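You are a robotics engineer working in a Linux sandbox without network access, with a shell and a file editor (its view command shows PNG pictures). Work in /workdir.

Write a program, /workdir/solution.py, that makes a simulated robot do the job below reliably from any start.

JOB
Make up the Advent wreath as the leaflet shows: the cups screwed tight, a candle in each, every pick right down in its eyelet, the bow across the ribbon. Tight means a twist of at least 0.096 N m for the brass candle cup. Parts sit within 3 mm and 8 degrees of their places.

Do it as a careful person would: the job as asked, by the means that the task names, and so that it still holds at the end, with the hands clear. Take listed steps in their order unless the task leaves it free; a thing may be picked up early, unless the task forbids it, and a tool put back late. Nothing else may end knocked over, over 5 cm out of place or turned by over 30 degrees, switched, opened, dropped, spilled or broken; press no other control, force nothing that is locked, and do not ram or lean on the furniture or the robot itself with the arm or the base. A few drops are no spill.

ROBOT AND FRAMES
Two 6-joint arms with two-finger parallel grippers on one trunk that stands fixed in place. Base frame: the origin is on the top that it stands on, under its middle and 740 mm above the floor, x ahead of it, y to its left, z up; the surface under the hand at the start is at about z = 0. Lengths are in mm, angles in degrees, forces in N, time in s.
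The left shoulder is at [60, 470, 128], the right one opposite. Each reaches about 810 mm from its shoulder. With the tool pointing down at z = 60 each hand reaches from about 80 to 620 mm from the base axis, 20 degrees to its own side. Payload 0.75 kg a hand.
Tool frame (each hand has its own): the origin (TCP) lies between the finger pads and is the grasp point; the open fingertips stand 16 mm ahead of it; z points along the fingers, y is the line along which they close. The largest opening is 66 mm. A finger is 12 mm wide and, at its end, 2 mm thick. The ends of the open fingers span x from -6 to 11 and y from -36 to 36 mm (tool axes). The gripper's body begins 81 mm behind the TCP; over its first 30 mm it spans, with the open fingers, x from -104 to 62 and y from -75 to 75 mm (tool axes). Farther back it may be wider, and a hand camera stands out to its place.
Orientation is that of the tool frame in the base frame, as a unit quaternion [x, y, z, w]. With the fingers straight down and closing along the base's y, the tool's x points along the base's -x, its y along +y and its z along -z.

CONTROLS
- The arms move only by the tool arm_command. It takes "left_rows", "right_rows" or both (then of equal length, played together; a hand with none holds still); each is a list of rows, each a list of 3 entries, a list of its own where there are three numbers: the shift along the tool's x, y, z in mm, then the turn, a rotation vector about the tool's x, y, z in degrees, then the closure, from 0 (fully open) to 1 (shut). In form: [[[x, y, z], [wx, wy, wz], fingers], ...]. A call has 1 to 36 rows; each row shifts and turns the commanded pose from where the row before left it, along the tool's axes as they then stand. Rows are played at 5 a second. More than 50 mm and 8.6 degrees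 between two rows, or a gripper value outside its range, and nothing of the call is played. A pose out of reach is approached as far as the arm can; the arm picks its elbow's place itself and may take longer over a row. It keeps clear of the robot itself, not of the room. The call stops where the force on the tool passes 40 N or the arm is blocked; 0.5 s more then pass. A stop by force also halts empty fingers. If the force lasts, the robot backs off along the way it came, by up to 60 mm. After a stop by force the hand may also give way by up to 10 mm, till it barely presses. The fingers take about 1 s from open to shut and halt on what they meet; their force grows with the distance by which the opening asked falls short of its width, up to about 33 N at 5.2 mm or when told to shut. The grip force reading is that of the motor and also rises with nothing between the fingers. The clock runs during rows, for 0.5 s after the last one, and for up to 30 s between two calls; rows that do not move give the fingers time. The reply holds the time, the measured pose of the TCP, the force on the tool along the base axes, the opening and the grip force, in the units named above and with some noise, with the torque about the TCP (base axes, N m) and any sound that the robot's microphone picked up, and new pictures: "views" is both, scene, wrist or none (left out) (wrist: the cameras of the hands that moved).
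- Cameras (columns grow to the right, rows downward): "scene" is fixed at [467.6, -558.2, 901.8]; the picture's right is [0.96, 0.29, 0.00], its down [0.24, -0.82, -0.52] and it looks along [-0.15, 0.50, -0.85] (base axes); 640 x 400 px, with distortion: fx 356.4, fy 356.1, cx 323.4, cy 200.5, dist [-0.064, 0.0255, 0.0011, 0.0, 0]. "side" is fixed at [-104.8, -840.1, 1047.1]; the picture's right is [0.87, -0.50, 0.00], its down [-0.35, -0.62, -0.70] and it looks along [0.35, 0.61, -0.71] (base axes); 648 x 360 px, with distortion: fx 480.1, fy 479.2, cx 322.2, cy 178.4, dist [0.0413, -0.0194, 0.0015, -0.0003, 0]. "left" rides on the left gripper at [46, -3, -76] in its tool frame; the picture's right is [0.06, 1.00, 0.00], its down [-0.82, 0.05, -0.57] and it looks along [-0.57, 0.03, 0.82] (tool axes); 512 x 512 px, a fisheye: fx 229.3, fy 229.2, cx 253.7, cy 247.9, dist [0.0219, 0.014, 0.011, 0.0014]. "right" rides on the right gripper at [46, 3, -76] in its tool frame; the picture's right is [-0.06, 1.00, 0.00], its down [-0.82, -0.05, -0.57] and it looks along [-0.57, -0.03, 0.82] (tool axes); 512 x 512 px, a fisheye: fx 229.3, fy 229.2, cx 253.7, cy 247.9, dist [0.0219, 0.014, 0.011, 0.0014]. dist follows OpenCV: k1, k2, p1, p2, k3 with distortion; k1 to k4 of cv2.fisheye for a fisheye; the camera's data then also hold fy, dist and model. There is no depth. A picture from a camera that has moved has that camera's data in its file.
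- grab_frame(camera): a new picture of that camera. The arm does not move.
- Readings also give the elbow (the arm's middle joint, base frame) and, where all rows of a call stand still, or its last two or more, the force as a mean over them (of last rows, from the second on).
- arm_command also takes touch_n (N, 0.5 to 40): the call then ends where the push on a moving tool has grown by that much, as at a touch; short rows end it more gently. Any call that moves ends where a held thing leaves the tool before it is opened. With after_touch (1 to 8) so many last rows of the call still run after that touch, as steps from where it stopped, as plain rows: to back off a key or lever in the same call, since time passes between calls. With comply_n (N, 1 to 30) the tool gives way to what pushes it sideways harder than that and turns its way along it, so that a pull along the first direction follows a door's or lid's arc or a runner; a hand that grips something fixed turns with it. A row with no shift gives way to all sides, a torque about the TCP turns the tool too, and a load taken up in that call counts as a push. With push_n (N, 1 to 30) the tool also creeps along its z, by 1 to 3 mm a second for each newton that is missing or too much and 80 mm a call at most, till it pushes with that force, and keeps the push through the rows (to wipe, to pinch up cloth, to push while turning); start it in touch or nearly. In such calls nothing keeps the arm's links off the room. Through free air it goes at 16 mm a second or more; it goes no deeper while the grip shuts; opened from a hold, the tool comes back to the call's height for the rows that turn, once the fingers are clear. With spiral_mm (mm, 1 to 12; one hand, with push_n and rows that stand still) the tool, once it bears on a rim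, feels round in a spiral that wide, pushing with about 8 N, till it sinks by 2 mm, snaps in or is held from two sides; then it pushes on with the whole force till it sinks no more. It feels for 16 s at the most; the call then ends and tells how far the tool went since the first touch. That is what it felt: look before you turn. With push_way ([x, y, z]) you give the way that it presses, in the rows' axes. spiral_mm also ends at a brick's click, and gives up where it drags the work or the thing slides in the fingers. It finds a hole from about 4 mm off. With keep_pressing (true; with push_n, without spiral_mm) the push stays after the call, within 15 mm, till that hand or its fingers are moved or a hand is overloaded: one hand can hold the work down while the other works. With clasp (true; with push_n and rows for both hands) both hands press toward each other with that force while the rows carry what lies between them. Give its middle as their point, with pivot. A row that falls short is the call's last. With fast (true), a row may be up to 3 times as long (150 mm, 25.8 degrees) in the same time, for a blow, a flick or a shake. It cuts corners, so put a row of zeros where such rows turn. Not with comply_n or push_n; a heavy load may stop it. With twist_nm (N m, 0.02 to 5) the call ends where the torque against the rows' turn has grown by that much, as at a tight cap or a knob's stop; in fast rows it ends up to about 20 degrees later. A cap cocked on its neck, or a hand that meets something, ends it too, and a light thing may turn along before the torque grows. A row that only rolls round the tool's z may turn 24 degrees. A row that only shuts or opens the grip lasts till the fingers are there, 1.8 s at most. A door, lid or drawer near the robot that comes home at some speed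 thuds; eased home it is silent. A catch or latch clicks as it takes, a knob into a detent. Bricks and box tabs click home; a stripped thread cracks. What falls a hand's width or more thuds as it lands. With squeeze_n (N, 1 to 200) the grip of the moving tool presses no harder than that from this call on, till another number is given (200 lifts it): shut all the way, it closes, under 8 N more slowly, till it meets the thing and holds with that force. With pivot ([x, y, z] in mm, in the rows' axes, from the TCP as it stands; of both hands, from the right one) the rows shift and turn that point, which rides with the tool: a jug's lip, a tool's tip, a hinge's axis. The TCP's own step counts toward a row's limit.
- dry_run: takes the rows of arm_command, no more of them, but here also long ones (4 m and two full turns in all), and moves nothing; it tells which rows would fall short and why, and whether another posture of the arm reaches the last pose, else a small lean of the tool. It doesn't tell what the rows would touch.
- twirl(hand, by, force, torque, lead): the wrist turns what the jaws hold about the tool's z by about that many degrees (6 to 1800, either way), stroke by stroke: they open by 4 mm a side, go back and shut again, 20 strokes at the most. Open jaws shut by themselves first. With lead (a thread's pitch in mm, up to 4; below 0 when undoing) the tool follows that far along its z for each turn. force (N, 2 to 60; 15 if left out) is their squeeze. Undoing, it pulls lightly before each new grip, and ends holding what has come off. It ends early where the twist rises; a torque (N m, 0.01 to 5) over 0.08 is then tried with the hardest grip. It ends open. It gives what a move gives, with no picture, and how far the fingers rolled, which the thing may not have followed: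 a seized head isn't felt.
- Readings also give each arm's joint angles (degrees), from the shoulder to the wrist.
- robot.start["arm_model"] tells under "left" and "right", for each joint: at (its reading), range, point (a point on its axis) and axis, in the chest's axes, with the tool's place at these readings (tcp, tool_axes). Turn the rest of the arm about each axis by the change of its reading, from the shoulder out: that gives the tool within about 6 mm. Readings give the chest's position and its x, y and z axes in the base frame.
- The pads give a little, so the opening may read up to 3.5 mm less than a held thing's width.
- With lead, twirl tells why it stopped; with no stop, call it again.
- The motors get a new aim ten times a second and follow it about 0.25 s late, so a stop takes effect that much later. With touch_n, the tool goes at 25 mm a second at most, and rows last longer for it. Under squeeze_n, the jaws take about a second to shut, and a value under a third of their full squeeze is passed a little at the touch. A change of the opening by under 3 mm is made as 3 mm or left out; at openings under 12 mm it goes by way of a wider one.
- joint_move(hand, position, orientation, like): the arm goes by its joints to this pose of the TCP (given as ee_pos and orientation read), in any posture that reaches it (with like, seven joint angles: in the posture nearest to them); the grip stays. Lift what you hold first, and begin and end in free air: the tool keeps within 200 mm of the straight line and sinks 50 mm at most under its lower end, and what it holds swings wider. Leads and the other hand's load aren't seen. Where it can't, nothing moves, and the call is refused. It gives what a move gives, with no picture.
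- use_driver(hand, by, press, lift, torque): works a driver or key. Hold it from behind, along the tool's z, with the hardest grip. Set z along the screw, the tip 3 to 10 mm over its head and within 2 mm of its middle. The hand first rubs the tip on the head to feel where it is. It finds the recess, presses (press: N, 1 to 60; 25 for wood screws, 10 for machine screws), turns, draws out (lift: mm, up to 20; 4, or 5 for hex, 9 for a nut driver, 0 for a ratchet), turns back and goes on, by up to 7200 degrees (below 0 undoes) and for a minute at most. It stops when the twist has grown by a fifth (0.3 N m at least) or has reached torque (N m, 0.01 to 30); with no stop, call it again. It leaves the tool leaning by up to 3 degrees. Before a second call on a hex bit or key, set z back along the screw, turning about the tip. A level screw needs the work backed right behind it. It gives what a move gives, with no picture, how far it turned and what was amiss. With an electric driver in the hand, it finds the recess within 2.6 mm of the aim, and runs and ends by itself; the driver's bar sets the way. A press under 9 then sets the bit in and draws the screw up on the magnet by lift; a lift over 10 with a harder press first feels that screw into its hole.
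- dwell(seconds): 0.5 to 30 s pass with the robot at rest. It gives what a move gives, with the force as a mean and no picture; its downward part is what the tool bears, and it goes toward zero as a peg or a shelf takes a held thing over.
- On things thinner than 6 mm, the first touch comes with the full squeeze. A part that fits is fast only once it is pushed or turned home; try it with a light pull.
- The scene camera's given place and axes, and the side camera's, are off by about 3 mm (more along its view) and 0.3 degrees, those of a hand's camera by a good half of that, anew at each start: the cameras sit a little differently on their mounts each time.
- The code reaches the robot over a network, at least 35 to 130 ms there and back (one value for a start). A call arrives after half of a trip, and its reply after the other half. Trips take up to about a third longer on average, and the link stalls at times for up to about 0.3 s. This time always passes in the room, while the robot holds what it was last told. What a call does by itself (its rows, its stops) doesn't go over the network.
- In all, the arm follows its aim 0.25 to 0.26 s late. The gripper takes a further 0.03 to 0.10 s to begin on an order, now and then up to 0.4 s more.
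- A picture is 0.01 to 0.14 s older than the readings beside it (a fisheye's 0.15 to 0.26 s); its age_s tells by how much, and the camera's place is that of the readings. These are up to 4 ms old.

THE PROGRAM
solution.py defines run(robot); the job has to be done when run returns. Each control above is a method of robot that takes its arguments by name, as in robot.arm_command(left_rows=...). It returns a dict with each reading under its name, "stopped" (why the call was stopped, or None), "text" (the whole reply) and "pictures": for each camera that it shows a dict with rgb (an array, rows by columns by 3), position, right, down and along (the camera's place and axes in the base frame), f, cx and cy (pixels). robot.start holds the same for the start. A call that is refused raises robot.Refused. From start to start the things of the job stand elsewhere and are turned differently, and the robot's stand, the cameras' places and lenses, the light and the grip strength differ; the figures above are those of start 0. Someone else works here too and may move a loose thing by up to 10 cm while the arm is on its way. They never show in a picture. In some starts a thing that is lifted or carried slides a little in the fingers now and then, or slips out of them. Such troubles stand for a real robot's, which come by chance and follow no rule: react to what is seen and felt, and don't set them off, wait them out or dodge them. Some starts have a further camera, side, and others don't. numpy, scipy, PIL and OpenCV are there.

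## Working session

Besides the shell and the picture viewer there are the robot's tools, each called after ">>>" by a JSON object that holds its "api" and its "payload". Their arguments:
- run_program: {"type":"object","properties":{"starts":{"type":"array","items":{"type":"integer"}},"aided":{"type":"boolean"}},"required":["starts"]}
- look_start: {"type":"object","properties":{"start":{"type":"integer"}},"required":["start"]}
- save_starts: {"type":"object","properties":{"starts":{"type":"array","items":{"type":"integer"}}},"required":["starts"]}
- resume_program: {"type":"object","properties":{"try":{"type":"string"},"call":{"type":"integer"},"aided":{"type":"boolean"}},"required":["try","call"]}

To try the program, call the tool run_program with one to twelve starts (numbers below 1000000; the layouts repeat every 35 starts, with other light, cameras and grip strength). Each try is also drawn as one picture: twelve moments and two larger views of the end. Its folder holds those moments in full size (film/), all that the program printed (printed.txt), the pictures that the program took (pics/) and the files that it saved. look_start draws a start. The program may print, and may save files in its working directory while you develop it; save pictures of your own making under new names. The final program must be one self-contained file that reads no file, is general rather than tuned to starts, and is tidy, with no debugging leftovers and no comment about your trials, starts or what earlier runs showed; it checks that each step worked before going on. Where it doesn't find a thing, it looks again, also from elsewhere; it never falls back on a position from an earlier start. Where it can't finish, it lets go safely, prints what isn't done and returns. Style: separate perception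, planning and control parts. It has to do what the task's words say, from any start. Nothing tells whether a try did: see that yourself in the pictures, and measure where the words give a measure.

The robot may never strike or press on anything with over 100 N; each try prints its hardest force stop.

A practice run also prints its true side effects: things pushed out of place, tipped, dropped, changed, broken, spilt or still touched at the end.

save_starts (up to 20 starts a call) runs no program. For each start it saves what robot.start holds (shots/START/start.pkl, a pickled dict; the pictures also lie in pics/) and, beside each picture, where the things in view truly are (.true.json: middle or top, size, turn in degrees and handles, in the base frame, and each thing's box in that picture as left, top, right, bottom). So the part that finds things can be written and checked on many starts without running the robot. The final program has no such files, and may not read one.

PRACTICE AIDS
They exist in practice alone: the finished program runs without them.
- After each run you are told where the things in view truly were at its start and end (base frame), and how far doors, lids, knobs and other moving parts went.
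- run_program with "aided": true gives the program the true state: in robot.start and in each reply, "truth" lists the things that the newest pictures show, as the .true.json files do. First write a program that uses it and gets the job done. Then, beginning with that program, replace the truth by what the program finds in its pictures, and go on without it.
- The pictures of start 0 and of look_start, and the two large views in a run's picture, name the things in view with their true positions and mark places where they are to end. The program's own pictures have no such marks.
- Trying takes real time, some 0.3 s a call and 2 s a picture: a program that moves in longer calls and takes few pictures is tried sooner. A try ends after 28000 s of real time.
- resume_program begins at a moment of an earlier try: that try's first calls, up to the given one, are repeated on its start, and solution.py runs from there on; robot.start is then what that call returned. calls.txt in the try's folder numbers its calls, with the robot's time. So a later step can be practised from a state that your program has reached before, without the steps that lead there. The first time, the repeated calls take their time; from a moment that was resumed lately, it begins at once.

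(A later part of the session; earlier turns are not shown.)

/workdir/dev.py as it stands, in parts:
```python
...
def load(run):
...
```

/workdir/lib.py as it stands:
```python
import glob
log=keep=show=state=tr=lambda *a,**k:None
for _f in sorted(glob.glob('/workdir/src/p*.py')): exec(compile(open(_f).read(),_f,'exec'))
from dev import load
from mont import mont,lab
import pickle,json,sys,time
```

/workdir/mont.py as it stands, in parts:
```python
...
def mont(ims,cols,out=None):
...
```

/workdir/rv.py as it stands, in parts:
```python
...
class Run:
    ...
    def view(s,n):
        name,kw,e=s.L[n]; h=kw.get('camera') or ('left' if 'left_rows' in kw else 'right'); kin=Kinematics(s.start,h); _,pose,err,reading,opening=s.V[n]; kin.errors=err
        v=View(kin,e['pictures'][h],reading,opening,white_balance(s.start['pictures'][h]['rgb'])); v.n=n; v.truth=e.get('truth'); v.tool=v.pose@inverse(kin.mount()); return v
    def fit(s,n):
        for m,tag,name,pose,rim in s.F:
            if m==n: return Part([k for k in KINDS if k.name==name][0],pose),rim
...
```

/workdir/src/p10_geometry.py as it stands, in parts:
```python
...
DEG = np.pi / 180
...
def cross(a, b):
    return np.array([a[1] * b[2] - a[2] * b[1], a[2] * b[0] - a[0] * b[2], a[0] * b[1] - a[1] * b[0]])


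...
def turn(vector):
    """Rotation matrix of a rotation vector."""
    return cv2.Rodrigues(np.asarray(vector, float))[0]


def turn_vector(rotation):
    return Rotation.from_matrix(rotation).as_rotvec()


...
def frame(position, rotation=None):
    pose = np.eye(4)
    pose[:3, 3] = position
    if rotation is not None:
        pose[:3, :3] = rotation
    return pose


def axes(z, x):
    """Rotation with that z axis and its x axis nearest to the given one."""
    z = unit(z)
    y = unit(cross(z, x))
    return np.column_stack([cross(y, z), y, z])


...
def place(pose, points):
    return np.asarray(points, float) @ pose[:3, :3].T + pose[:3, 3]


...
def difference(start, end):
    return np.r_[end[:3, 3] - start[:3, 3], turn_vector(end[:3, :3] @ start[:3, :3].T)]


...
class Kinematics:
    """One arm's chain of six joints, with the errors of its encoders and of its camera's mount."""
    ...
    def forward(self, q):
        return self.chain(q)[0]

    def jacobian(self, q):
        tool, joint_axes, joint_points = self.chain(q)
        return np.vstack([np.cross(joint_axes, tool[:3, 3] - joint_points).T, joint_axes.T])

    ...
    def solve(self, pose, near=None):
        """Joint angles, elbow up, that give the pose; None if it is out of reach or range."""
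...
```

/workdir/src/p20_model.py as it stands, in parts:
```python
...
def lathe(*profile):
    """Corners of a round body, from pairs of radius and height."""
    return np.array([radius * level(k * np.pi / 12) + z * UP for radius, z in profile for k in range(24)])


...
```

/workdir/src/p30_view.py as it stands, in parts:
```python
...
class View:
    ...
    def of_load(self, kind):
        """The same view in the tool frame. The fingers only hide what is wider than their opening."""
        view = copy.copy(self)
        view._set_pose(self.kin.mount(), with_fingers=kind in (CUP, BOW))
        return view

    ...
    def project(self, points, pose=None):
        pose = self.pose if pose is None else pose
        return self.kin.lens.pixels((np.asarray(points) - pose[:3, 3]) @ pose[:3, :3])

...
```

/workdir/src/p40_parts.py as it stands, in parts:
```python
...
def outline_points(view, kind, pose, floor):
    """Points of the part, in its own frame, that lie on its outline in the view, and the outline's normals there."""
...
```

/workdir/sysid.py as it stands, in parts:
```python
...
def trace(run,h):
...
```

```bash
cd /workdir && sed 's/,//g' runs/017_start3/dev.txt
```

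```text
5 8 still [-0.0 -0.01 0.02 -0.0 -0.01 -0.0] [-0.01 -0.01 0.0 0.0 0.0 0.0]
6 8 still [-0.0 -0.02 0.04 -0.01 -0.02 -0.01] [-0.01 -0.01 0.0 0.0 0.0 0.0]
7 9 still [-0.0 -0.03 0.06 -0.01 -0.03 -0.01] [-0.01 -0.01 0.0 0.0 0.0 0.0]
8 10 still [-0.0 -0.04 0.07 -0.01 -0.04 -0.02] [-0.01 0.0 0.04 0.0 -0.1 0.0]
9 10 turn [-0.01 -0.12 0.25 -0.01 -0.29 -0.03] [0.02 0.0 0.32 0.1 -0.5 -0.1]
10 11 turn [-0.01 -0.2 0.43 -0.01 -0.53 -0.04] [0.02 -0.02 0.4 0.1 -0.6 -0.1]
11 12 turn [-0.01 -0.29 0.61 -0.01 -0.78 -0.04] [-0.01 -0.02 0.6 0.2 -0.9 -0.3]
12 13 turn [-0.01 -0.37 0.79 -0.01 -1.02 -0.05] [-0.01 -0.03 0.6 0.2 -1.0 -0.3]
13 14 turn [-0.01 -0.45 0.97 -0.01 -1.27 -0.06] [-0.09 -0.02 0.8 0.3 -1.2 -0.6]
14 14 turn [-0.02 -0.53 1.14 -0.01 -1.51 -0.07] [-0.1 0.0 0.9 0.3 -1.3 -0.6]
15 15 turn [-0.02 -0.62 1.32 -0.0 -1.76 -0.08] [-0.1 0.0 0.9 0.3 -1.3 -0.6]
16 16 turn [-0.02 -0.7 1.5 -0.0 -2.0 -0.09] [-0.11 0.0 1.3 0.2 -1.8 -0.6]
17 16 turn [-0.02 -0.78 1.67 -0.0 -2.25 -0.1] [-0.09 -0.03 1.87 0.4 -2.5 -0.8]
18 17 turn [-0.02 -0.86 1.85 -0.0 -2.49 -0.11] [-0.12 0.0 2.04 0.6 -2.7 -0.9]
19 18 turn [-0.03 -0.94 2.02 0.0 -2.74 -0.12] [-0.12 0.0 2.04 0.6 -2.7 -0.9]
20 19 turn [-0.03 -1.02 2.2 0.0 -2.98 -0.12] [-0.12 0.0 2.04 0.6 -2.7 -0.9]
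21 20 turn [-0.03 -1.1 2.37 0.0 -3.23 -0.13] [-0.12 -0.02 2.6 0.4 -3.5 -0.9]
22 20 turn [-0.03 -1.18 2.55 0.0 -3.47 -0.14] [-0.13 -0.01 2.6 0.4 -3.5 -0.9]
23 21 turn [-0.03 -1.11 2.41 -0.0 -3.25 -0.14] [-0.13 -0.01 2.6 0.4 -3.5 -0.9]
24 22 turn [-0.03 -1.05 2.27 -0.01 -3.02 -0.14] [-0.13 -0.01 2.6 0.4 -3.5 -0.9]
25 23 turn [-0.03 -0.99 2.13 -0.02 -2.8 -0.14] [-0.13 -0.01 2.6 0.4 -3.5 -0.9]
26 23 turn [-0.03 -0.93 1.99 -0.03 -2.57 -0.15] [-0.13 -0.04 2.63 -0.1 -3.2 -0.6]
27 24 turn [-0.03 -0.86 1.86 -0.04 -2.35 -0.15] [-0.13 -0.04 2.63 -0.1 -3.2 -0.6]
28 25 turn [-0.03 -0.8 1.72 -0.04 -2.12 -0.15] [-0.09 -0.01 2.6 0.1 -2.2 -0.7]
29 26 turn [-0.03 -0.73 1.58 -0.05 -1.9 -0.15] [-0.09 -0.01 2.6 0.1 -2.2 -0.7]
30 26 turn [-0.03 -0.67 1.44 -0.06 -1.68 -0.15] [-0.09 -0.01 2.6 0.1 -2.2 -0.7]
31 27 turn [-0.04 -0.6 1.3 -0.07 -1.45 -0.15] [-0.13 -0.02 2.33 0.4 -1.7 -0.9]
32 28 turn [-0.04 -0.54 1.16 -0.07 -1.23 -0.15] [-0.12 0.0 2.3 0.4 -1.5 -1.0]
33 29 turn [-0.04 -0.47 1.02 -0.08 -1.0 -0.15] [-0.12 0.0 2.3 0.4 -1.5 -1.0]
34 30 turn [-0.04 -0.41 0.88 -0.09 -0.78 -0.15] [-0.12 0.0 2.3 0.4 -1.5 -1.0]
35 30 turn [-0.04 -0.34 0.74 -0.1 -0.55 -0.16] [-0.12 0.0 2.3 0.4 -1.5 -1.0]
36 31 turn [-0.04 -0.28 0.6 -0.1 -0.33 -0.16] [-0.13 -0.0 1.81 0.0 -0.7 -0.7]
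37 32 shift [-0.04 -0.34 0.49 -0.11 -0.17 -0.16] [-0.13 -0.02 1.77 0.0 -0.6 -0.7]
38 32 shift [-0.04 -0.4 0.39 -0.11 -0.0 -0.16] [-0.13 0.0 1.7 0.0 -0.4 -0.7]
39 33 shift [-0.04 -0.46 0.29 -0.11 0.16 -0.17] [-0.13 -0.01 1.64 0.0 -0.3 -0.7]
40 34 shift [-0.04 -0.51 0.19 -0.12 0.32 -0.17] [-0.13 -0.02 1.54 0.0 -0.1 -0.7]
41 35 shift [-0.04 -0.57 0.08 -0.12 0.48 -0.17] [-0.13 -0.04 1.55 0.0 -0.1 -0.7]
42 36 shift [-0.04 -0.63 -0.02 -0.13 0.64 -0.18] [-0.13 -0.02 1.05 0.0 0.2 -0.7]
43 36 shift [-0.05 -0.69 -0.13 -0.13 0.81 -0.18] [-0.11 -0.0 1.03 -0.1 0.4 -0.7]
44 37 shift [-0.05 -0.74 -0.24 -0.13 0.97 -0.19] [-0.11 -0.0 1.03 -0.1 0.4 -0.7]
45 38 shift [-0.05 -0.8 -0.34 -0.14 1.13 -0.19] [-0.11 -0.01 0.9 -0.1 0.6 -0.7]
46 39 shift [-0.05 -0.86 -0.45 -0.14 1.3 -0.19] [-0.13 -0.01 0.85 0.2 0.8 -0.8]
47 39 shift [-0.05 -0.91 -0.56 -0.14 1.46 -0.2] [-0.13 -0.03 0.74 0.5 1.0 -1.1]
48 40 shift [-0.05 -0.97 -0.67 -0.15 1.62 -0.2] [-0.13 -0.04 0.42 0.5 1.3 -1.1]
49 41 shift [-0.05 -1.02 -0.78 -0.15 1.79 -0.2] [-0.13 -0.02 0.4 0.5 1.4 -1.1]
50 42 shift [-0.05 -1.07 -0.89 -0.16 1.95 -0.21] [-0.13 -0.02 0.4 0.5 1.5 -1.1]
51 42 shift [-0.05 -1.04 -0.74 -0.16 1.77 -0.21] [-0.13 -0.05 0.3 0.5 1.5 -1.1]
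52 43 shift [-0.06 -1.0 -0.59 -0.16 1.58 -0.22] [-0.13 -0.02 0.3 0.5 1.5 -1.1]
53 44 shift [-0.06 -0.96 -0.45 -0.16 1.4 -0.22] [-0.13 0.0 0.3 0.5 1.2 -1.1]
54 45 shift [-0.06 -0.93 -0.3 -0.17 1.22 -0.23] [-0.13 0.0 0.3 0.5 1.1 -1.1]
55 46 shift [-0.06 -0.89 -0.16 -0.17 1.03 -0.24] [-0.13 0.0 0.3 0.5 1.0 -1.1]
56 46 shift [-0.06 -0.85 -0.01 -0.17 0.85 -0.24] [-0.13 -0.02 0.28 0.5 0.6 -1.1]
57 47 shift [-0.06 -0.81 0.13 -0.17 0.67 -0.25] [-0.15 0.0 0.3 0.5 0.5 -1.1]
58 48 shift [-0.06 -0.77 0.28 -0.18 0.48 -0.25] [-0.14 -0.02 0.35 0.5 0.3 -1.1]
59 48 shift [-0.06 -0.73 0.42 -0.18 0.3 -0.26] [-0.16 -0.01 0.6 0.5 0.1 -1.1]
60 49 shift [-0.07 -0.69 0.56 -0.18 0.12 -0.26] [-0.16 -0.02 0.64 0.5 0.0 -1.1]
61 50 shift [-0.07 -0.65 0.7 -0.18 -0.06 -0.27] [-0.13 -0.0 1.0 0.5 -0.3 -1.1]
62 51 shift [-0.07 -0.61 0.84 -0.19 -0.25 -0.27] [-0.18 -0.04 1.14 0.5 -0.5 -1.1]
63 52 shift [-0.07 -0.56 0.98 -0.19 -0.43 -0.28] [-0.18 -0.02 1.11 0.5 -0.5 -1.1]
64 52 shift [-0.07 -0.52 1.12 -0.19 -0.61 -0.29] [-0.18 -0.01 1.22 0.5 -0.7 -1.1]
65 53 dither [-0.07 -0.73 0.65 -0.2 0.07 -0.29] [-0.17 -0.0 1.2 0.5 -0.3 -1.1]
66 54 dither [-0.07 -0.54 1.15 -0.2 -0.63 -0.29] [-0.18 -0.05 1.25 0.5 -0.7 -1.1]
67 54 dither [-0.07 -0.75 0.69 -0.2 0.05 -0.3] [-0.17 -0.02 1.32 0.5 -0.4 -1.1]
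68 55 dither [-0.08 -0.55 1.19 -0.21 -0.65 -0.3] [-0.16 0.0 1.3 0.5 -0.8 -1.1]
69 56 dither [-0.08 -0.77 0.73 -0.21 0.03 -0.31] [-0.16 -0.01 1.33 0.5 -0.4 -1.1]
70 57 dither [-0.08 -0.57 1.23 -0.21 -0.67 -0.31] [-0.17 0.0 1.3 0.5 -0.7 -1.1]
71 58 dither [-0.08 -0.79 0.76 -0.22 0.01 -0.32] [-0.15 -0.04 1.35 0.3 -0.3 -1.1]
72 58 dither [-0.08 -0.59 1.26 -0.22 -0.69 -0.32] [-0.15 0.0 1.4 0.3 -0.7 -1.1]
73 59 shoulder [-0.08 0.01 1.26 -0.22 -0.69 -0.32] [-0.14 -0.01 1.8 0.4 -1.3 -1.2]
74 60 shoulder [-0.08 -0.59 1.26 -0.22 -0.69 -0.32] [-0.15 0.0 1.8 0.4 -0.7 -1.4]
75 61 shoulder [-0.08 0.01 1.26 -0.22 -0.69 -0.32] [-0.17 -0.04 1.85 0.3 -1.3 -1.4]
76 62 shoulder [-0.08 -0.59 1.26 -0.22 -0.69 -0.32] [-0.13 -0.0 1.86 0.2 -1.0 -1.4]
77 62 shoulder [-0.08 0.01 1.26 -0.22 -0.69 -0.32] [-0.15 0.03 1.87 0.2 -1.1 -1.3]
78 63 shoulder [-0.08 -0.59 1.26 -0.22 -0.69 -0.32] [-0.16 0.05 1.84 0.3 -1.1 -1.3]
79 64 shoulder [-0.08 0.01 1.26 -0.22 -0.69 -0.32] [-0.14 0.05 1.86 0.1 -1.1 -1.2]
80 64 shoulder [-0.08 -0.59 1.26 -0.22 -0.69 -0.32] [-0.15 0.1 1.8 0.3 -1.1 -1.4]
81 65 jm [0.07 -0.59 1.41 -0.07 -0.54 -0.17] [-0.15 0.04 1.83 0.2 -0.5 -1.3]
82 66 jm [0.22 -0.59 1.56 0.08 -0.39 -0.02] [-0.14 0.07 1.8 0.3 -0.2 -1.1]
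83 67 jm [0.37 -0.59 1.71 0.23 -0.24 0.13] [-0.13 0.04 1.81 0.2 -0.3 -0.4]
84 68 jm [0.52 -0.59 1.86 0.38 -0.09 0.28] [-0.16 0.08 1.9 0.7 -0.4 -0.4]
85 68 jm [0.67 -0.59 2.01 0.53 0.06 0.43] [-0.07 0.05 2.3 0.7 -0.6 -0.2]
86 69 jm [0.82 -0.59 2.16 0.68 0.21 0.58] [0.09 0.03 2.35 0.9 -0.3 0.0]
87 70 jm [0.97 -0.59 2.31 0.83 0.36 0.73] [0.18 0.1 2.33 1.0 0.3 0.0]
88 71 jm [1.12 -0.59 2.46 0.98 0.51 0.88] [0.28 0.07 2.4 1.1 0.2 0.1]
89 71 jm [0.97 -0.59 2.31 0.83 0.36 0.73] [0.29 0.1 2.5 1.2 0.3 0.1]
90 72 jm [0.82 -0.59 2.16 0.68 0.21 0.58] [0.31 0.07 2.5 1.0 0.2 0.0]
91 73 jm [0.67 -0.59 2.01 0.53 0.06 0.43] [0.31 0.06 2.5 1.1 0.0 -0.4]
92 74 jm [0.52 -0.59 1.86 0.38 -0.09 0.28] [0.31 0.04 2.5 1.1 -0.1 -0.5]
93 74 jm [0.37 -0.59 1.71 0.23 -0.24 0.13] [0.29 0.05 2.5 0.4 -0.4 -0.5]
94 75 jm [0.22 -0.59 1.56 0.08 -0.39 -0.02] [0.2 0.04 2.31 0.4 -0.3 -0.5]
95 76 jm [0.07 -0.59 1.41 -0.07 -0.54 -0.17] [0.04 0.04 2.02 0.3 -0.3 -0.5]
96 77 jm [-0.08 -0.59 1.26 -0.22 -0.69 -0.32] [-0.13 0.05 2.0 0.1 -0.9 -0.9]
97 77 still [-0.08 -0.6 1.28 -0.22 -0.7 -0.33] [-0.13 0.06 2.0 0.0 -1.1 -0.9]
98 78 still [-0.08 -0.61 1.3 -0.22 -0.71 -0.33] [-0.13 0.05 2.0 0.0 -1.1 -0.9]
99 79 still [-0.08 -0.62 1.32 -0.23 -0.72 -0.34] [-0.13 0.05 2.0 0.0 -1.1 -0.9]
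```

```bash
cd /workdir && cat > t29.py <<'E'
from sysid import *
L=load('016_start3'); kin=Kinematics(L[0][3],'right')
T1=[c for c in trace('017_start3','right') if c['n']>5]; T2=[c for c in trace('016_start3','right') if (24<c['n']<107) and len(c['aims'])<8]
def ik(p,a):
    for _ in range(3): a=a+np.linalg.solve(kin.jacobian(a),difference(kin.forward(a),p))
    return a
rd=lambda x,s:np.round(x/s)*s
C={'none':lambda R:R}
for s in (.01,.005,.001,1/127,1/255): C['quat%g'%s]=lambda R,s=s:Rotation.from_quat(rd(Rotation.from_matrix(R).as_quat(),s)).as_matrix()
for s in (.01,.02):
    C['zx%g'%s]=lambda R,s=s:axes(rd(R[:,2],s),rd(R[:,0],s))
    C['zy%g'%s]=lambda R,s=s:axes(rd(R[:,2],s),cross(rd(R[:,1],s),rd(R[:,2],s)))
    C['mat%g'%s]=lambda R,s=s:Rotation.from_matrix(rd(R,s)).as_matrix()
for s in (.01,.5*DEG,DEG):
    C['rv%.3f'%s]=lambda R,s=s:turn(rd(turn_vector(R),s))
    for o in ('xyz','XYZ','ZYZ'): C['e%s%.3f'%(o,s)]=lambda R,s=s,o=o:Rotation.from_euler(o,rd(Rotation.from_matrix(R).as_euler(o),s)).as_matrix()
for k,f in C.items():
    out=[]
    for T in (T1,T2):
        E=[]
        for c in T:
            p=kin.forward(c['aims'][-1]); E.append((ik(frame(p[:3,3],f(p[:3,:3])),c['aims'][-1])-c['q'])/DEG)
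        out.append(np.std(E,0)[3:])
    print(k,*out)
E
python t29.py
```

```text
none [0.24 0.25 0.24] [0.18 0.27 0.19]
quat0.01 [0.82 0.51 0.73] [0.56 0.56 0.61]
quat0.005 [0.31 0.31 0.31] [0.3  0.41 0.38]
quat0.001 [0.25 0.24 0.25] [0.19 0.28 0.21]
quat0.00787402 [0.4  0.43 0.49] [0.44 0.53 0.49]
quat0.00392157 [0.32 0.29 0.41] [0.28 0.34 0.3 ]
zx0.01 [0.3  0.27 0.32] [0.33 0.4  0.35]
zy0.01 [0.3  0.27 0.32] [0.33 0.4  0.32]
mat0.01 [0.32 0.29 0.32] [0.27 0.34 0.28]
zx0.02 [0.52 0.57 0.59] [0.65 0.59 0.61]
zy0.02 [0.52 0.57 0.49] [0.65 0.59 0.63]
mat0.02 [0.31 0.46 0.35] [0.47 0.5  0.43]
rv0.010 [0.37 0.38 0.31] [0.31 0.33 0.31]
exyz0.010 [0.29 0.33 0.36] [0.29 0.39 0.37]
eXYZ0.010 [0.28 0.32 0.31] [0.32 0.37 0.32]
eZYZ0.010 [0.3  0.3  0.49] [0.23 0.36 0.35]
rv0.009 [0.29 0.27 0.3 ] [0.23 0.37 0.24]
exyz0.009 [0.39 0.3  0.37] [0.27 0.41 0.33]
eXYZ0.009 [0.47 0.4  0.39] [0.29 0.31 0.31]
eZYZ0.009 [0.26 0.3  0.35] [0.22 0.37 0.34]
rv0.017 [0.29 0.57 0.27] [0.44 0.54 0.45]
exyz0.017 [0.27 0.51 0.39] [0.41 0.57 0.47]
eXYZ0.017 [0.43 0.47 0.4 ] [0.55 0.51 0.53]
eZYZ0.017 [0.35 0.51 0.58] [0.3  0.59 0.55]
```

```bash
cd /workdir && cat > t30.py <<'E'
from rv import *
ims=[]
for run,ns in (('016_start3',(250,253,259)),('016_start1',(254,257,261))):
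  R=Run(run)
  for n in ns:
    v=R.view(n); p,rim=R.fit(n)
    if rim is None: v=v.of_load(p.kind)
    raw=R.L[n][2]['pictures']['left']['rgb'][...,::-1]; S=3; x0,y0=150,70
    im=cv2.resize(np.uint8(255*(raw[y0:y0+220,x0:x0+220]/255)**.7),None,fx=S,fy=S,interpolation=cv2.INTER_CUBIC)
    dot=lambda P,c:[cv2.circle(im,tuple(np.int32((q-(x0,y0)+.5)*S)),1,c,-1) for q in v.project(P)]
    pts,_=outline_points(v,p.kind,p.pose,-np.inf); dot(place(p.pose,pts[::2]),(255,255,0)); dot(place(p.pose,lathe((14,16))),(0,0,255))
    if rim is not None: dot(rim+lathe((3,0))[::2],(255,0,255)); dot(rim+lathe((14.5,-7)),(255,0,255))
    ims.append(lab(im,n))
mont(ims,3,'v/a.png')
E
python t30.py
```

```text
(no output)
```

View /workdir/v/a.png

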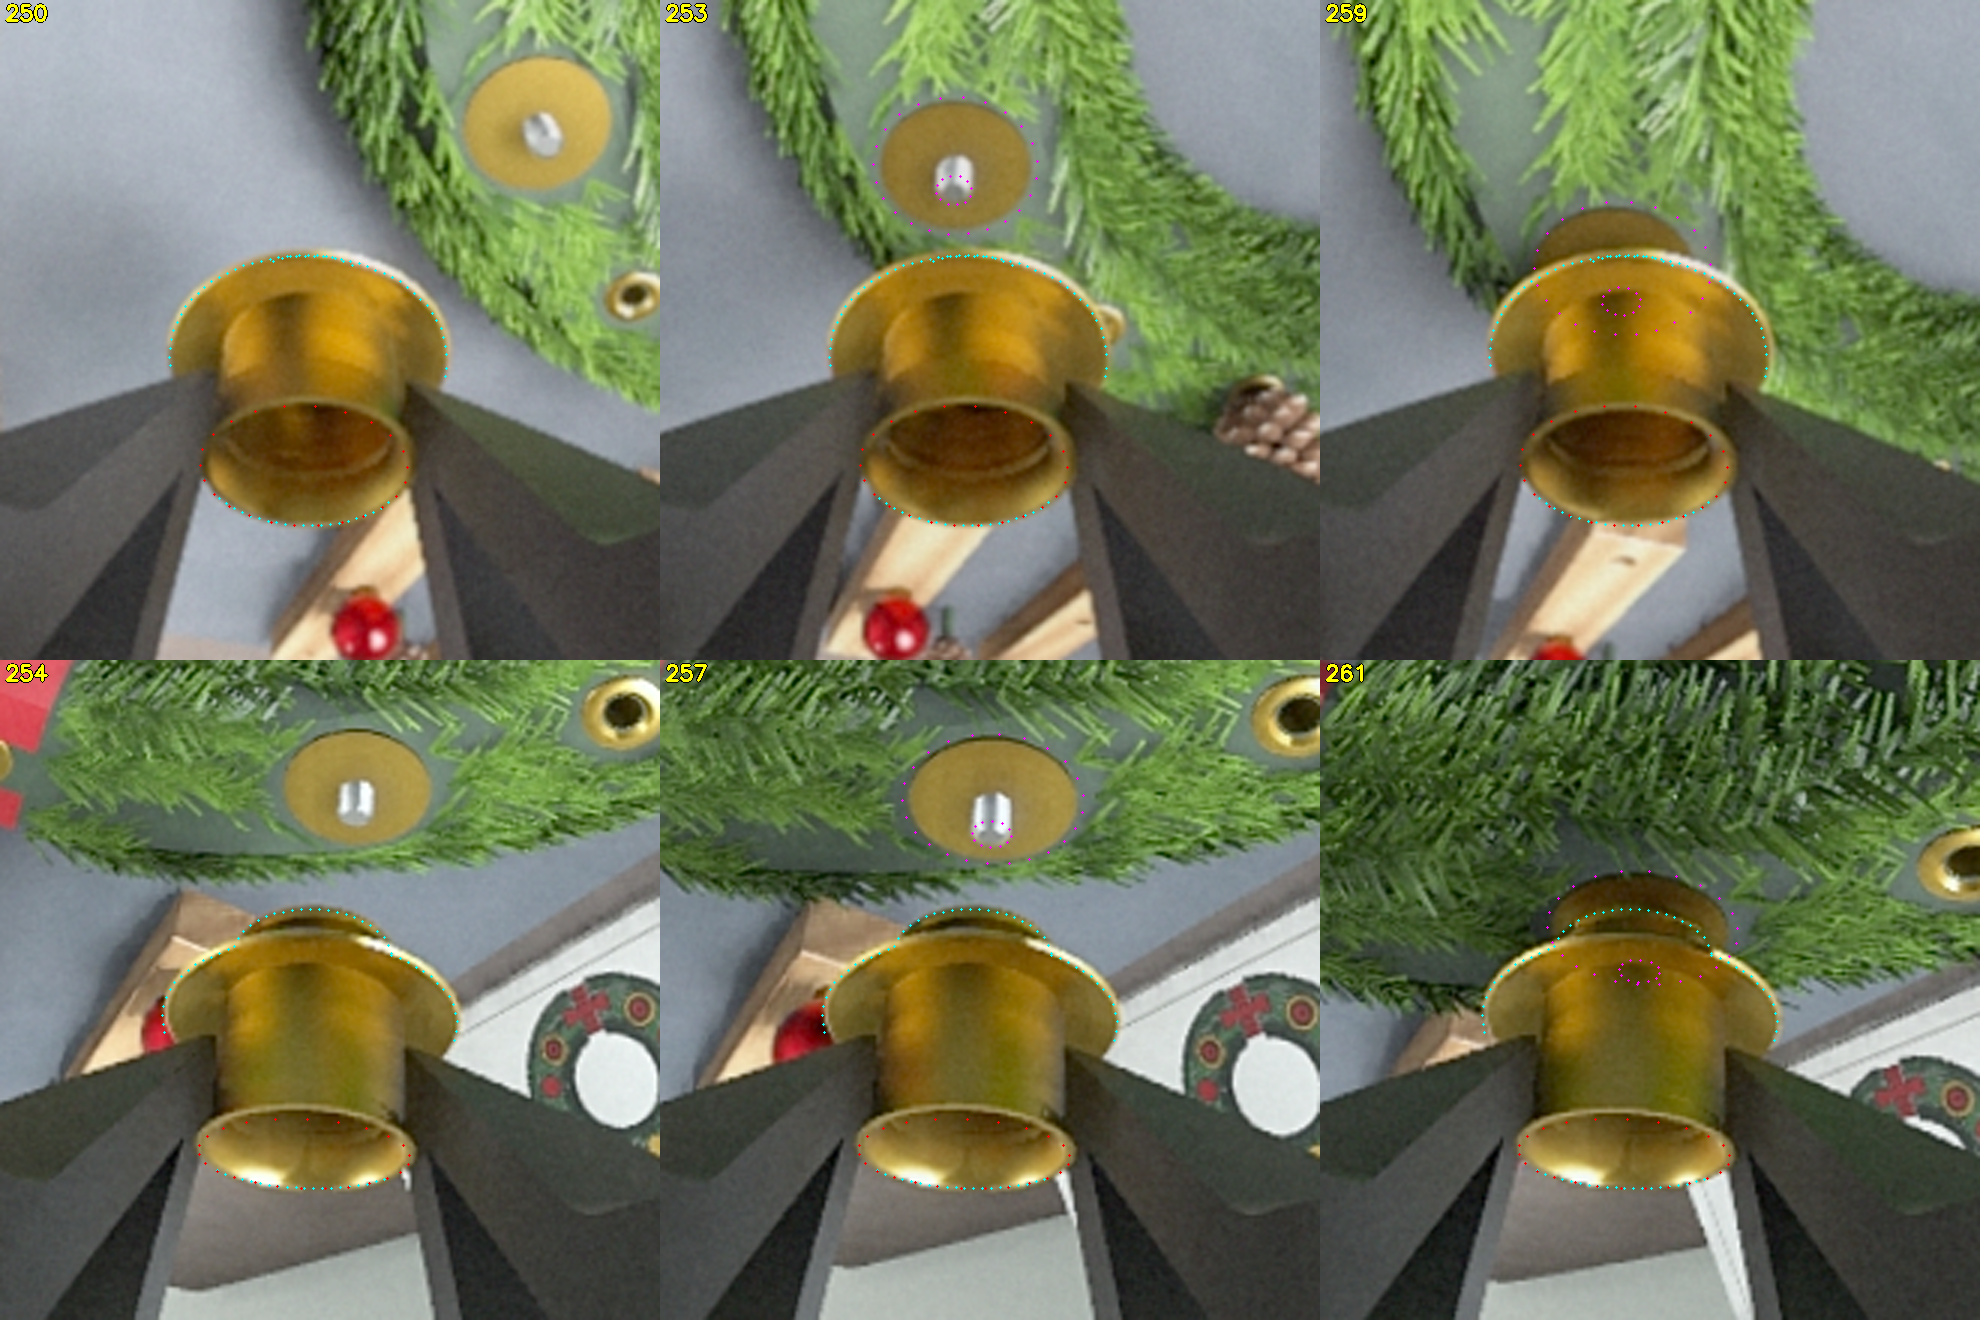

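```bash
cd /workdir && ls && wc -l src/*.py
```

```text
__pycache__
a1.py
a2.py
a3.py
a4.py
a5.py
a6.py
build.py
cache
cal.pkl
data.py
dev.py
devhooks.py
e1.py
e2.py
e3.py
e4.py
e5.py
e6.py
e7.py
e8.py
e9.py
ed.py
fv.py
kin.py
lib.py
lv.py
mont.py
ortho.py
pics
plot.py
pv.py
ringfit.py
runs
rv.py
shots
solution.py
src
start0
sysid.py
t1.py
t10.py
t11.py
t12.py
t13.py
t14.py
t15.py
t16.py
t17.py
t18.py
t19.py
t2.py
t20.py
t21.py
t22.py
t23.py
t24.py
t25.py
t26.py
t27.py
t28.py
t29.py
t3.py
t30.py
t4.py
t5.py
t6.py
t7.py
t8.py
t9.py
tab.py
up.py
v
   13 src/p00_head.py
  208 src/p10_geometry.py
   70 src/p20_model.py
  235 src/p30_view.py
  252 src/p40_parts.py
  280 src/p50_plan.py
  195 src/p60_control.py
  180 src/p70_cell.py
  109 src/p80_job.py
 1542 total
```

```bash
cd /workdir && cat src/p00_head.py src/p10_geometry.py src/p20_model.py
```

```text
"""Make up the Advent wreath: cups, pine cones, gold baubles, red baubles, bow, candles.

Lengths are in mm, angles in radians, poses are 4 x 4 matrices in the base frame.
"""
import copy
import itertools

import cv2
import numpy as np
from scipy.optimize import least_squares
from scipy.spatial.distance import cdist
from scipy.spatial.transform import Rotation

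# ======================================================================================
# Geometry
# ======================================================================================

DEG = np.pi / 180
X, Y, UP = np.eye(3)


def unit(v):
    v = np.asarray(v, float)
    return v / np.maximum(np.linalg.norm(v, axis=-1, keepdims=True), 1e-9)


def cross(a, b):
    return np.array([a[1] * b[2] - a[2] * b[1], a[2] * b[0] - a[0] * b[2], a[0] * b[1] - a[1] * b[0]])


def norm(v):
    return float(np.linalg.norm(v))


def wrap(angle):
    return (angle + np.pi) % (2 * np.pi) - np.pi


def between(a, b):
    """Angle between two directions."""
    return float(np.arccos(np.clip(unit(a) @ unit(b), -1, 1)))


def level(angle):
    """Horizontal direction of that bearing."""
    return np.array([np.cos(angle), np.sin(angle), 0.0])


def bearing(v):
    return float(np.arctan2(v[1], v[0]))


def turn(vector):
    """Rotation matrix of a rotation vector."""
    return cv2.Rodrigues(np.asarray(vector, float))[0]


def turn_vector(rotation):
    return Rotation.from_matrix(rotation).as_rotvec()


def swing(a, b):
    """Shortest rotation that takes direction a to direction b."""
    axis = cross(a, b)
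    return turn(unit(axis if norm(axis) > 1e-9 else cross(a, (0.6, 0.64, 0.48))) * between(a, b))


def frame(position, rotation=None):
    pose = np.eye(4)
    pose[:3, 3] = position
    if rotation is not None:
        pose[:3, :3] = rotation
    return pose


def axes(z, x):
    """Rotation with that z axis and its x axis nearest to the given one."""
    z = unit(z)
    y = unit(cross(z, x))
    return np.column_stack([cross(y, z), y, z])


def inverse(pose):
    return frame(-pose[:3, :3].T @ pose[:3, 3], pose[:3, :3].T)


def place(pose, points):
    return np.asarray(points, float) @ pose[:3, :3].T + pose[:3, 3]


def shifted(pose, shift):
    return frame(pose[:3, 3] + shift, pose[:3, :3])


def nudged(pose, step):
    """The pose shifted by step[:3] and turned about its own origin by step[3:], in base axes."""
    return frame(pose[:3, 3] + step[:3], turn(step[3:]) @ pose[:3, :3])


def difference(start, end):
    return np.r_[end[:3, 3] - start[:3, 3], turn_vector(end[:3, :3] @ start[:3, :3].T)]


class Lens:
    """Projection of a fisheye camera."""

    def __init__(self, picture):
        self.focal = np.array([picture["f"], picture["fy"]])
        self.centre = np.array([picture["cx"], picture["cy"]])
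        self.k = np.array(picture["dist"], float)

    def _stretch(self, angle):
        a2 = angle * angle
        return 1 + a2 * (self.k[0] + a2 * (self.k[1] + a2 * (self.k[2] + a2 * self.k[3])))

    def pixels(self, points):
        radius = np.hypot(points[..., 0], points[..., 1]) + 1e-9
        angle = np.arctan2(radius, points[..., 2])
        return points[..., :2] * (angle * self._stretch(angle) / radius)[..., None] * self.focal + self.centre

    def rays(self, pixels):
        flat = (np.asarray(pixels, float) - self.centre) / self.focal
        radius = np.linalg.norm(flat, axis=-1) + 1e-9
        angle = radius
        for _ in range(10):
            angle = radius / self._stretch(angle)
        return np.concatenate([flat * (np.sin(angle) / radius)[..., None], np.cos(angle)[..., None]], -1)


class Kinematics:
    """One arm's chain of six joints, with the errors of its encoders and of its camera's mount."""

    JOINTS = [0, 1, 3, 4, 5, 6]
    # Joint offsets, sag of four joints for each N m of weight, camera shift, camera turn.
    ERROR_SPREAD = np.r_[np.array([1.5, 1.5, 1.5, 3, 3, 3, 0.06, 0.15, 0.5, 0.5]) * DEG, [2.0] * 3, [0.2 * DEG] * 3]

    def __init__(self, start, name):
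        model = start["arm_model"][name]
        chest = frame(start["chest position"])
        self.home = np.radians(model["at"])[self.JOINTS]
        self.limits = np.radians(model["range"])[self.JOINTS]
        self.points = place(chest, model["point"])[self.JOINTS]
        self.axes = unit(model["axis"])[self.JOINTS]
        self.tool = chest @ frame(model["tcp"], Rotation.from_matrix(np.transpose(model["tool_axes"])).as_matrix())
        self.shoulder = self.points[1]
        picture = start["pictures"][name]
        view = np.column_stack([picture["right"], picture["down"], picture["along"]])
        self.nominal_mount = inverse(self.tool) @ frame(picture["position"], Rotation.from_matrix(view).as_matrix())
        self.lens = Lens(picture)
        self.errors = np.zeros(len(self.ERROR_SPREAD))

    def chain(self, q):
        """Tool pose, joint axes and joint points at the joint angles q."""
        rotation, shift = np.eye(3), np.zeros(3)
        joint_axes, joint_points = np.empty((6, 3)), np.empty((6, 3))
        for j, angle in enumerate(q - self.home):
            joint_axes[j], joint_points[j] = rotation @ self.axes[j], rotation @ self.points[j] + shift
            rotation = rotation @ turn(self.axes[j] * angle)
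            shift = joint_points[j] - rotation @ self.points[j]
        return frame(shift, rotation) @ self.tool, joint_axes, joint_points

    def forward(self, q):
        return self.chain(q)[0]

    def jacobian(self, q):
        tool, joint_axes, joint_points = self.chain(q)
        return np.vstack([np.cross(joint_axes, tool[:3, 3] - joint_points).T, joint_axes.T])

    def weight_torques(self, q):
        tool, joint_axes, points = self.chain(q)
        hand = 0.55 * points[4] + 0.45 * tool[:3, 3] - 15 * tool[:3, 0]
        links = ((1, 0.8, (points[1] + points[2]) / 2), (3, 0.7, (points[2] + points[4]) / 2), (5, 0.75, hand))
        torques = np.zeros(6)
        for last, mass, centre in links:
            lever = centre - points[:last + 1]
            axis = joint_axes[:last + 1]
            torques[:last + 1] -= 9.81e-3 * mass * (axis[:, 0] * lever[:, 1] - axis[:, 1] * lever[:, 0])
        return torques

    def joint_errors(self, torques, errors=None):
        errors = self.errors if errors is None else errors
        return errors[:6] + np.r_[0, errors[6:10], 0] * torques

    def mount(self, errors=None):
        errors = self.errors if errors is None else errors
        return nudged(self.nominal_mount, errors[10:16])

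    def solve(self, pose, near=None):
        """Joint angles, elbow up, that give the pose; None if it is out of reach or range."""
        upper, fore = self.points[2] - self.shoulder, self.points[4] - self.points[2]
        reach = place(pose @ inverse(self.tool), self.points[4]) - self.shoulder
        a, b, d = norm(upper), norm(fore), norm(reach)
        if not abs(a - b) + 1 < d < a + b - 1:
            return None
        outward = level(bearing(upper + fore))
        rise = np.arctan2(reach[2], np.hypot(*reach[:2]))
        lift = [rise + np.arccos((a * a + d * d - b * b) / (2 * a * d)) - np.arctan2(upper[2], upper @ outward),
                rise - np.arccos((b * b + d * d - a * a) / (2 * b * d)) - np.arctan2(fore[2], fore @ outward)]
        raising = np.sign(self.axes[1:3] @ cross(outward, UP))
        arm = np.array([wrap(bearing(reach) - bearing(outward)) * np.sign(self.axes[0, 2]),
                        lift[0] * raising[0], (lift[1] - lift[0]) * raising[1]])
        carried = turn(self.axes[0] * arm[0]) @ turn(self.axes[1] * arm[1]) @ turn(self.axes[2] * arm[2])
        roll, pitch, spin = self.axes[3:]
        bend = np.arctan2(cross(roll, spin) @ pitch, roll @ spin)
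        basis = np.column_stack([roll, pitch, cross(roll, pitch)])
        m = basis.T @ carried.T @ pose[:3, :3] @ self.tool[:3, :3].T @ turn(pitch * bend) @ basis
        side = 1 if m[2, 0] < 0 else -1  # of the wrist's two postures, the one with less roll in the forearm
        if near is not None and abs(near[4]) > 15 * DEG and abs(m[1, 0]) > 0.25:
            side = np.sign(bend * near[4])
        wrist = np.array([np.arctan2(side * m[1, 0], -side * m[2, 0]), side * np.arccos(np.clip(m[0, 0], -1, 1)) - bend,
                          np.arctan2(side * m[0, 1], side * m[0, 2])])
        q = wrap(self.home + np.r_[arm, wrist])
        if near is not None:
            q = near + wrap(q - near)
        return q if np.all((q > self.limits[:, 0]) & (q < self.limits[:, 1])) else None

    def margin(self, q):
        """Smallest distance of a joint from its limits, from a straight elbow or from a straight wrist."""
        return min(np.min(q - self.limits[:, 0]), np.min(self.limits[:, 1] - q), q[2] - 22 * DEG, abs(q[4]) - 12 * DEG)



# ======================================================================================
# What the leaflet and the parts look like
# ======================================================================================

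MAT_Z = 12.0
RACK_Z = 32.0
RING_Z = 45.0
RING_RADIUS = 95.0
# Bearings from the ribbon: four discs with a stud each, then seven eyelets.
SEAT_ANGLES = np.array([45, 135, 225, 315, 0, 75, 105, 165, 195, 255, 285]) * DEG
SEAT_RADII = np.array([14.5] * 4 + [8.3] * 7)


def seat_points(ring):
    """The seats' middles for a ring given as x, y and the ribbon's bearing."""
    angles = SEAT_ANGLES + ring[2]
    return np.column_stack([ring[0] + RING_RADIUS * np.cos(angles), ring[1] + RING_RADIUS * np.sin(angles),
                            np.full(len(angles), RING_Z)])


def lathe(*profile):
    """Corners of a round body, from pairs of radius and height."""
    return np.array([radius * level(k * np.pi / 12) + z * UP for radius, z in profile for k in range(24)])


def box(x, y, z):
    return np.array(list(itertools.product(x, y, z)), float)


def bow_loops():
    """The strips of the bow's two loops."""
    course = [(5, 3.5, 25.5), (17, 8, 21), (26, 11.5, 18.5), (32, 12.7, 21), (34, 13, 27)]
    course += [(x, y, 54 - z) for x, y, z in course[-2::-1]]
    return [np.array([(side * x, edge * y, z) for x, y, z in pair for edge in (1, -1)], float)
            for pair in itertools.pairwise(course) for side in (1, -1)]


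class Kind:
    """A kind of part as convex pieces. Its origin is the middle of its body, its z axis points up."""

    def __init__(self, name, colour, middle, body, stem=(), trim=(), round_body=True):
        self.name, self.colour, self.round = name, colour, round_body
        self.tip = np.array([0.0, 0.0, -middle])
        pieces = [*body, *trim, *stem]
        paints = [(255, 0)] * len(body) + [(0, 0)] * len(trim) + [(0, 255)] * len(stem)
        self.corners = np.concatenate(pieces) + self.tip
        ends = np.cumsum([0] + [len(piece) for piece in pieces])
        self.pieces = [(slice(a, b), paint) for (a, b), paint in zip(itertools.pairwise(ends), paints)]
        self.has_stem = len(stem) > 0
        self.sharpness = 1.0
        self.size = float(np.linalg.norm(self.corners, axis=1).max())


STEM = [lathe((2.4, 0), (3, 1), (3, 19))]
BALL = lathe(*[(15.05 * np.sin(a), 36 - 15.05 * np.cos(a)) for a in np.arange(0.5, 12) * np.pi / 12])
CAP = lathe((5.5, 18), (5.5, 22))
CUP = Kind("cup", "gold", 16, [lathe((12, 0), (12, 2.5), (7, 3.5)), lathe((7, 3), (7, 8)), lathe((8, 8), (21, 12), (21, 13.3)),
                               lathe((12.7, 11), (12.7, 30)), lathe((12.7, 29), (14, 31), (14, 32))])
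CONE = Kind("pine cone", "brown", 38, [lathe((6, 18), (13, 25), (15, 33), (14, 42), (9.5, 53), (3, 61))], STEM)
GOLD_BAUBLE = Kind("gold bauble", "gold", 36, [BALL, CAP], STEM)
RED_BAUBLE = Kind("red bauble", "red", 36, [BALL], STEM, trim=[CAP])
BOW = Kind("bow", "red", 27, [np.r_[box((-6, 6), (-5, 5), (18, 36)), box((-6, 6), (-7.5, 7.5), (20.5, 33.5))], *bow_loops()],
           STEM, round_body=False)
CANDLE = Kind("candle", "red", 50, [lathe((11, 0), (11, 88), (3, 96))])
KINDS = [CUP, CONE, GOLD_BAUBLE, RED_BAUBLE, BOW, CANDLE]

# A finger and its foot as convex bodies in the tool frame, with y counted from half the opening.
FINGER = [np.array([(8.2, 0, 16), (8.2, 2.4, 16), (-2, 0, 16), (-24, 6, -58), (22, 19, -42)]),
          np.array([(27, 5, -47), (28, 27, -47), (30, 28, -64), (24, 32, -70), (-24, 6, -58), (-24, 30, -75)])]
```

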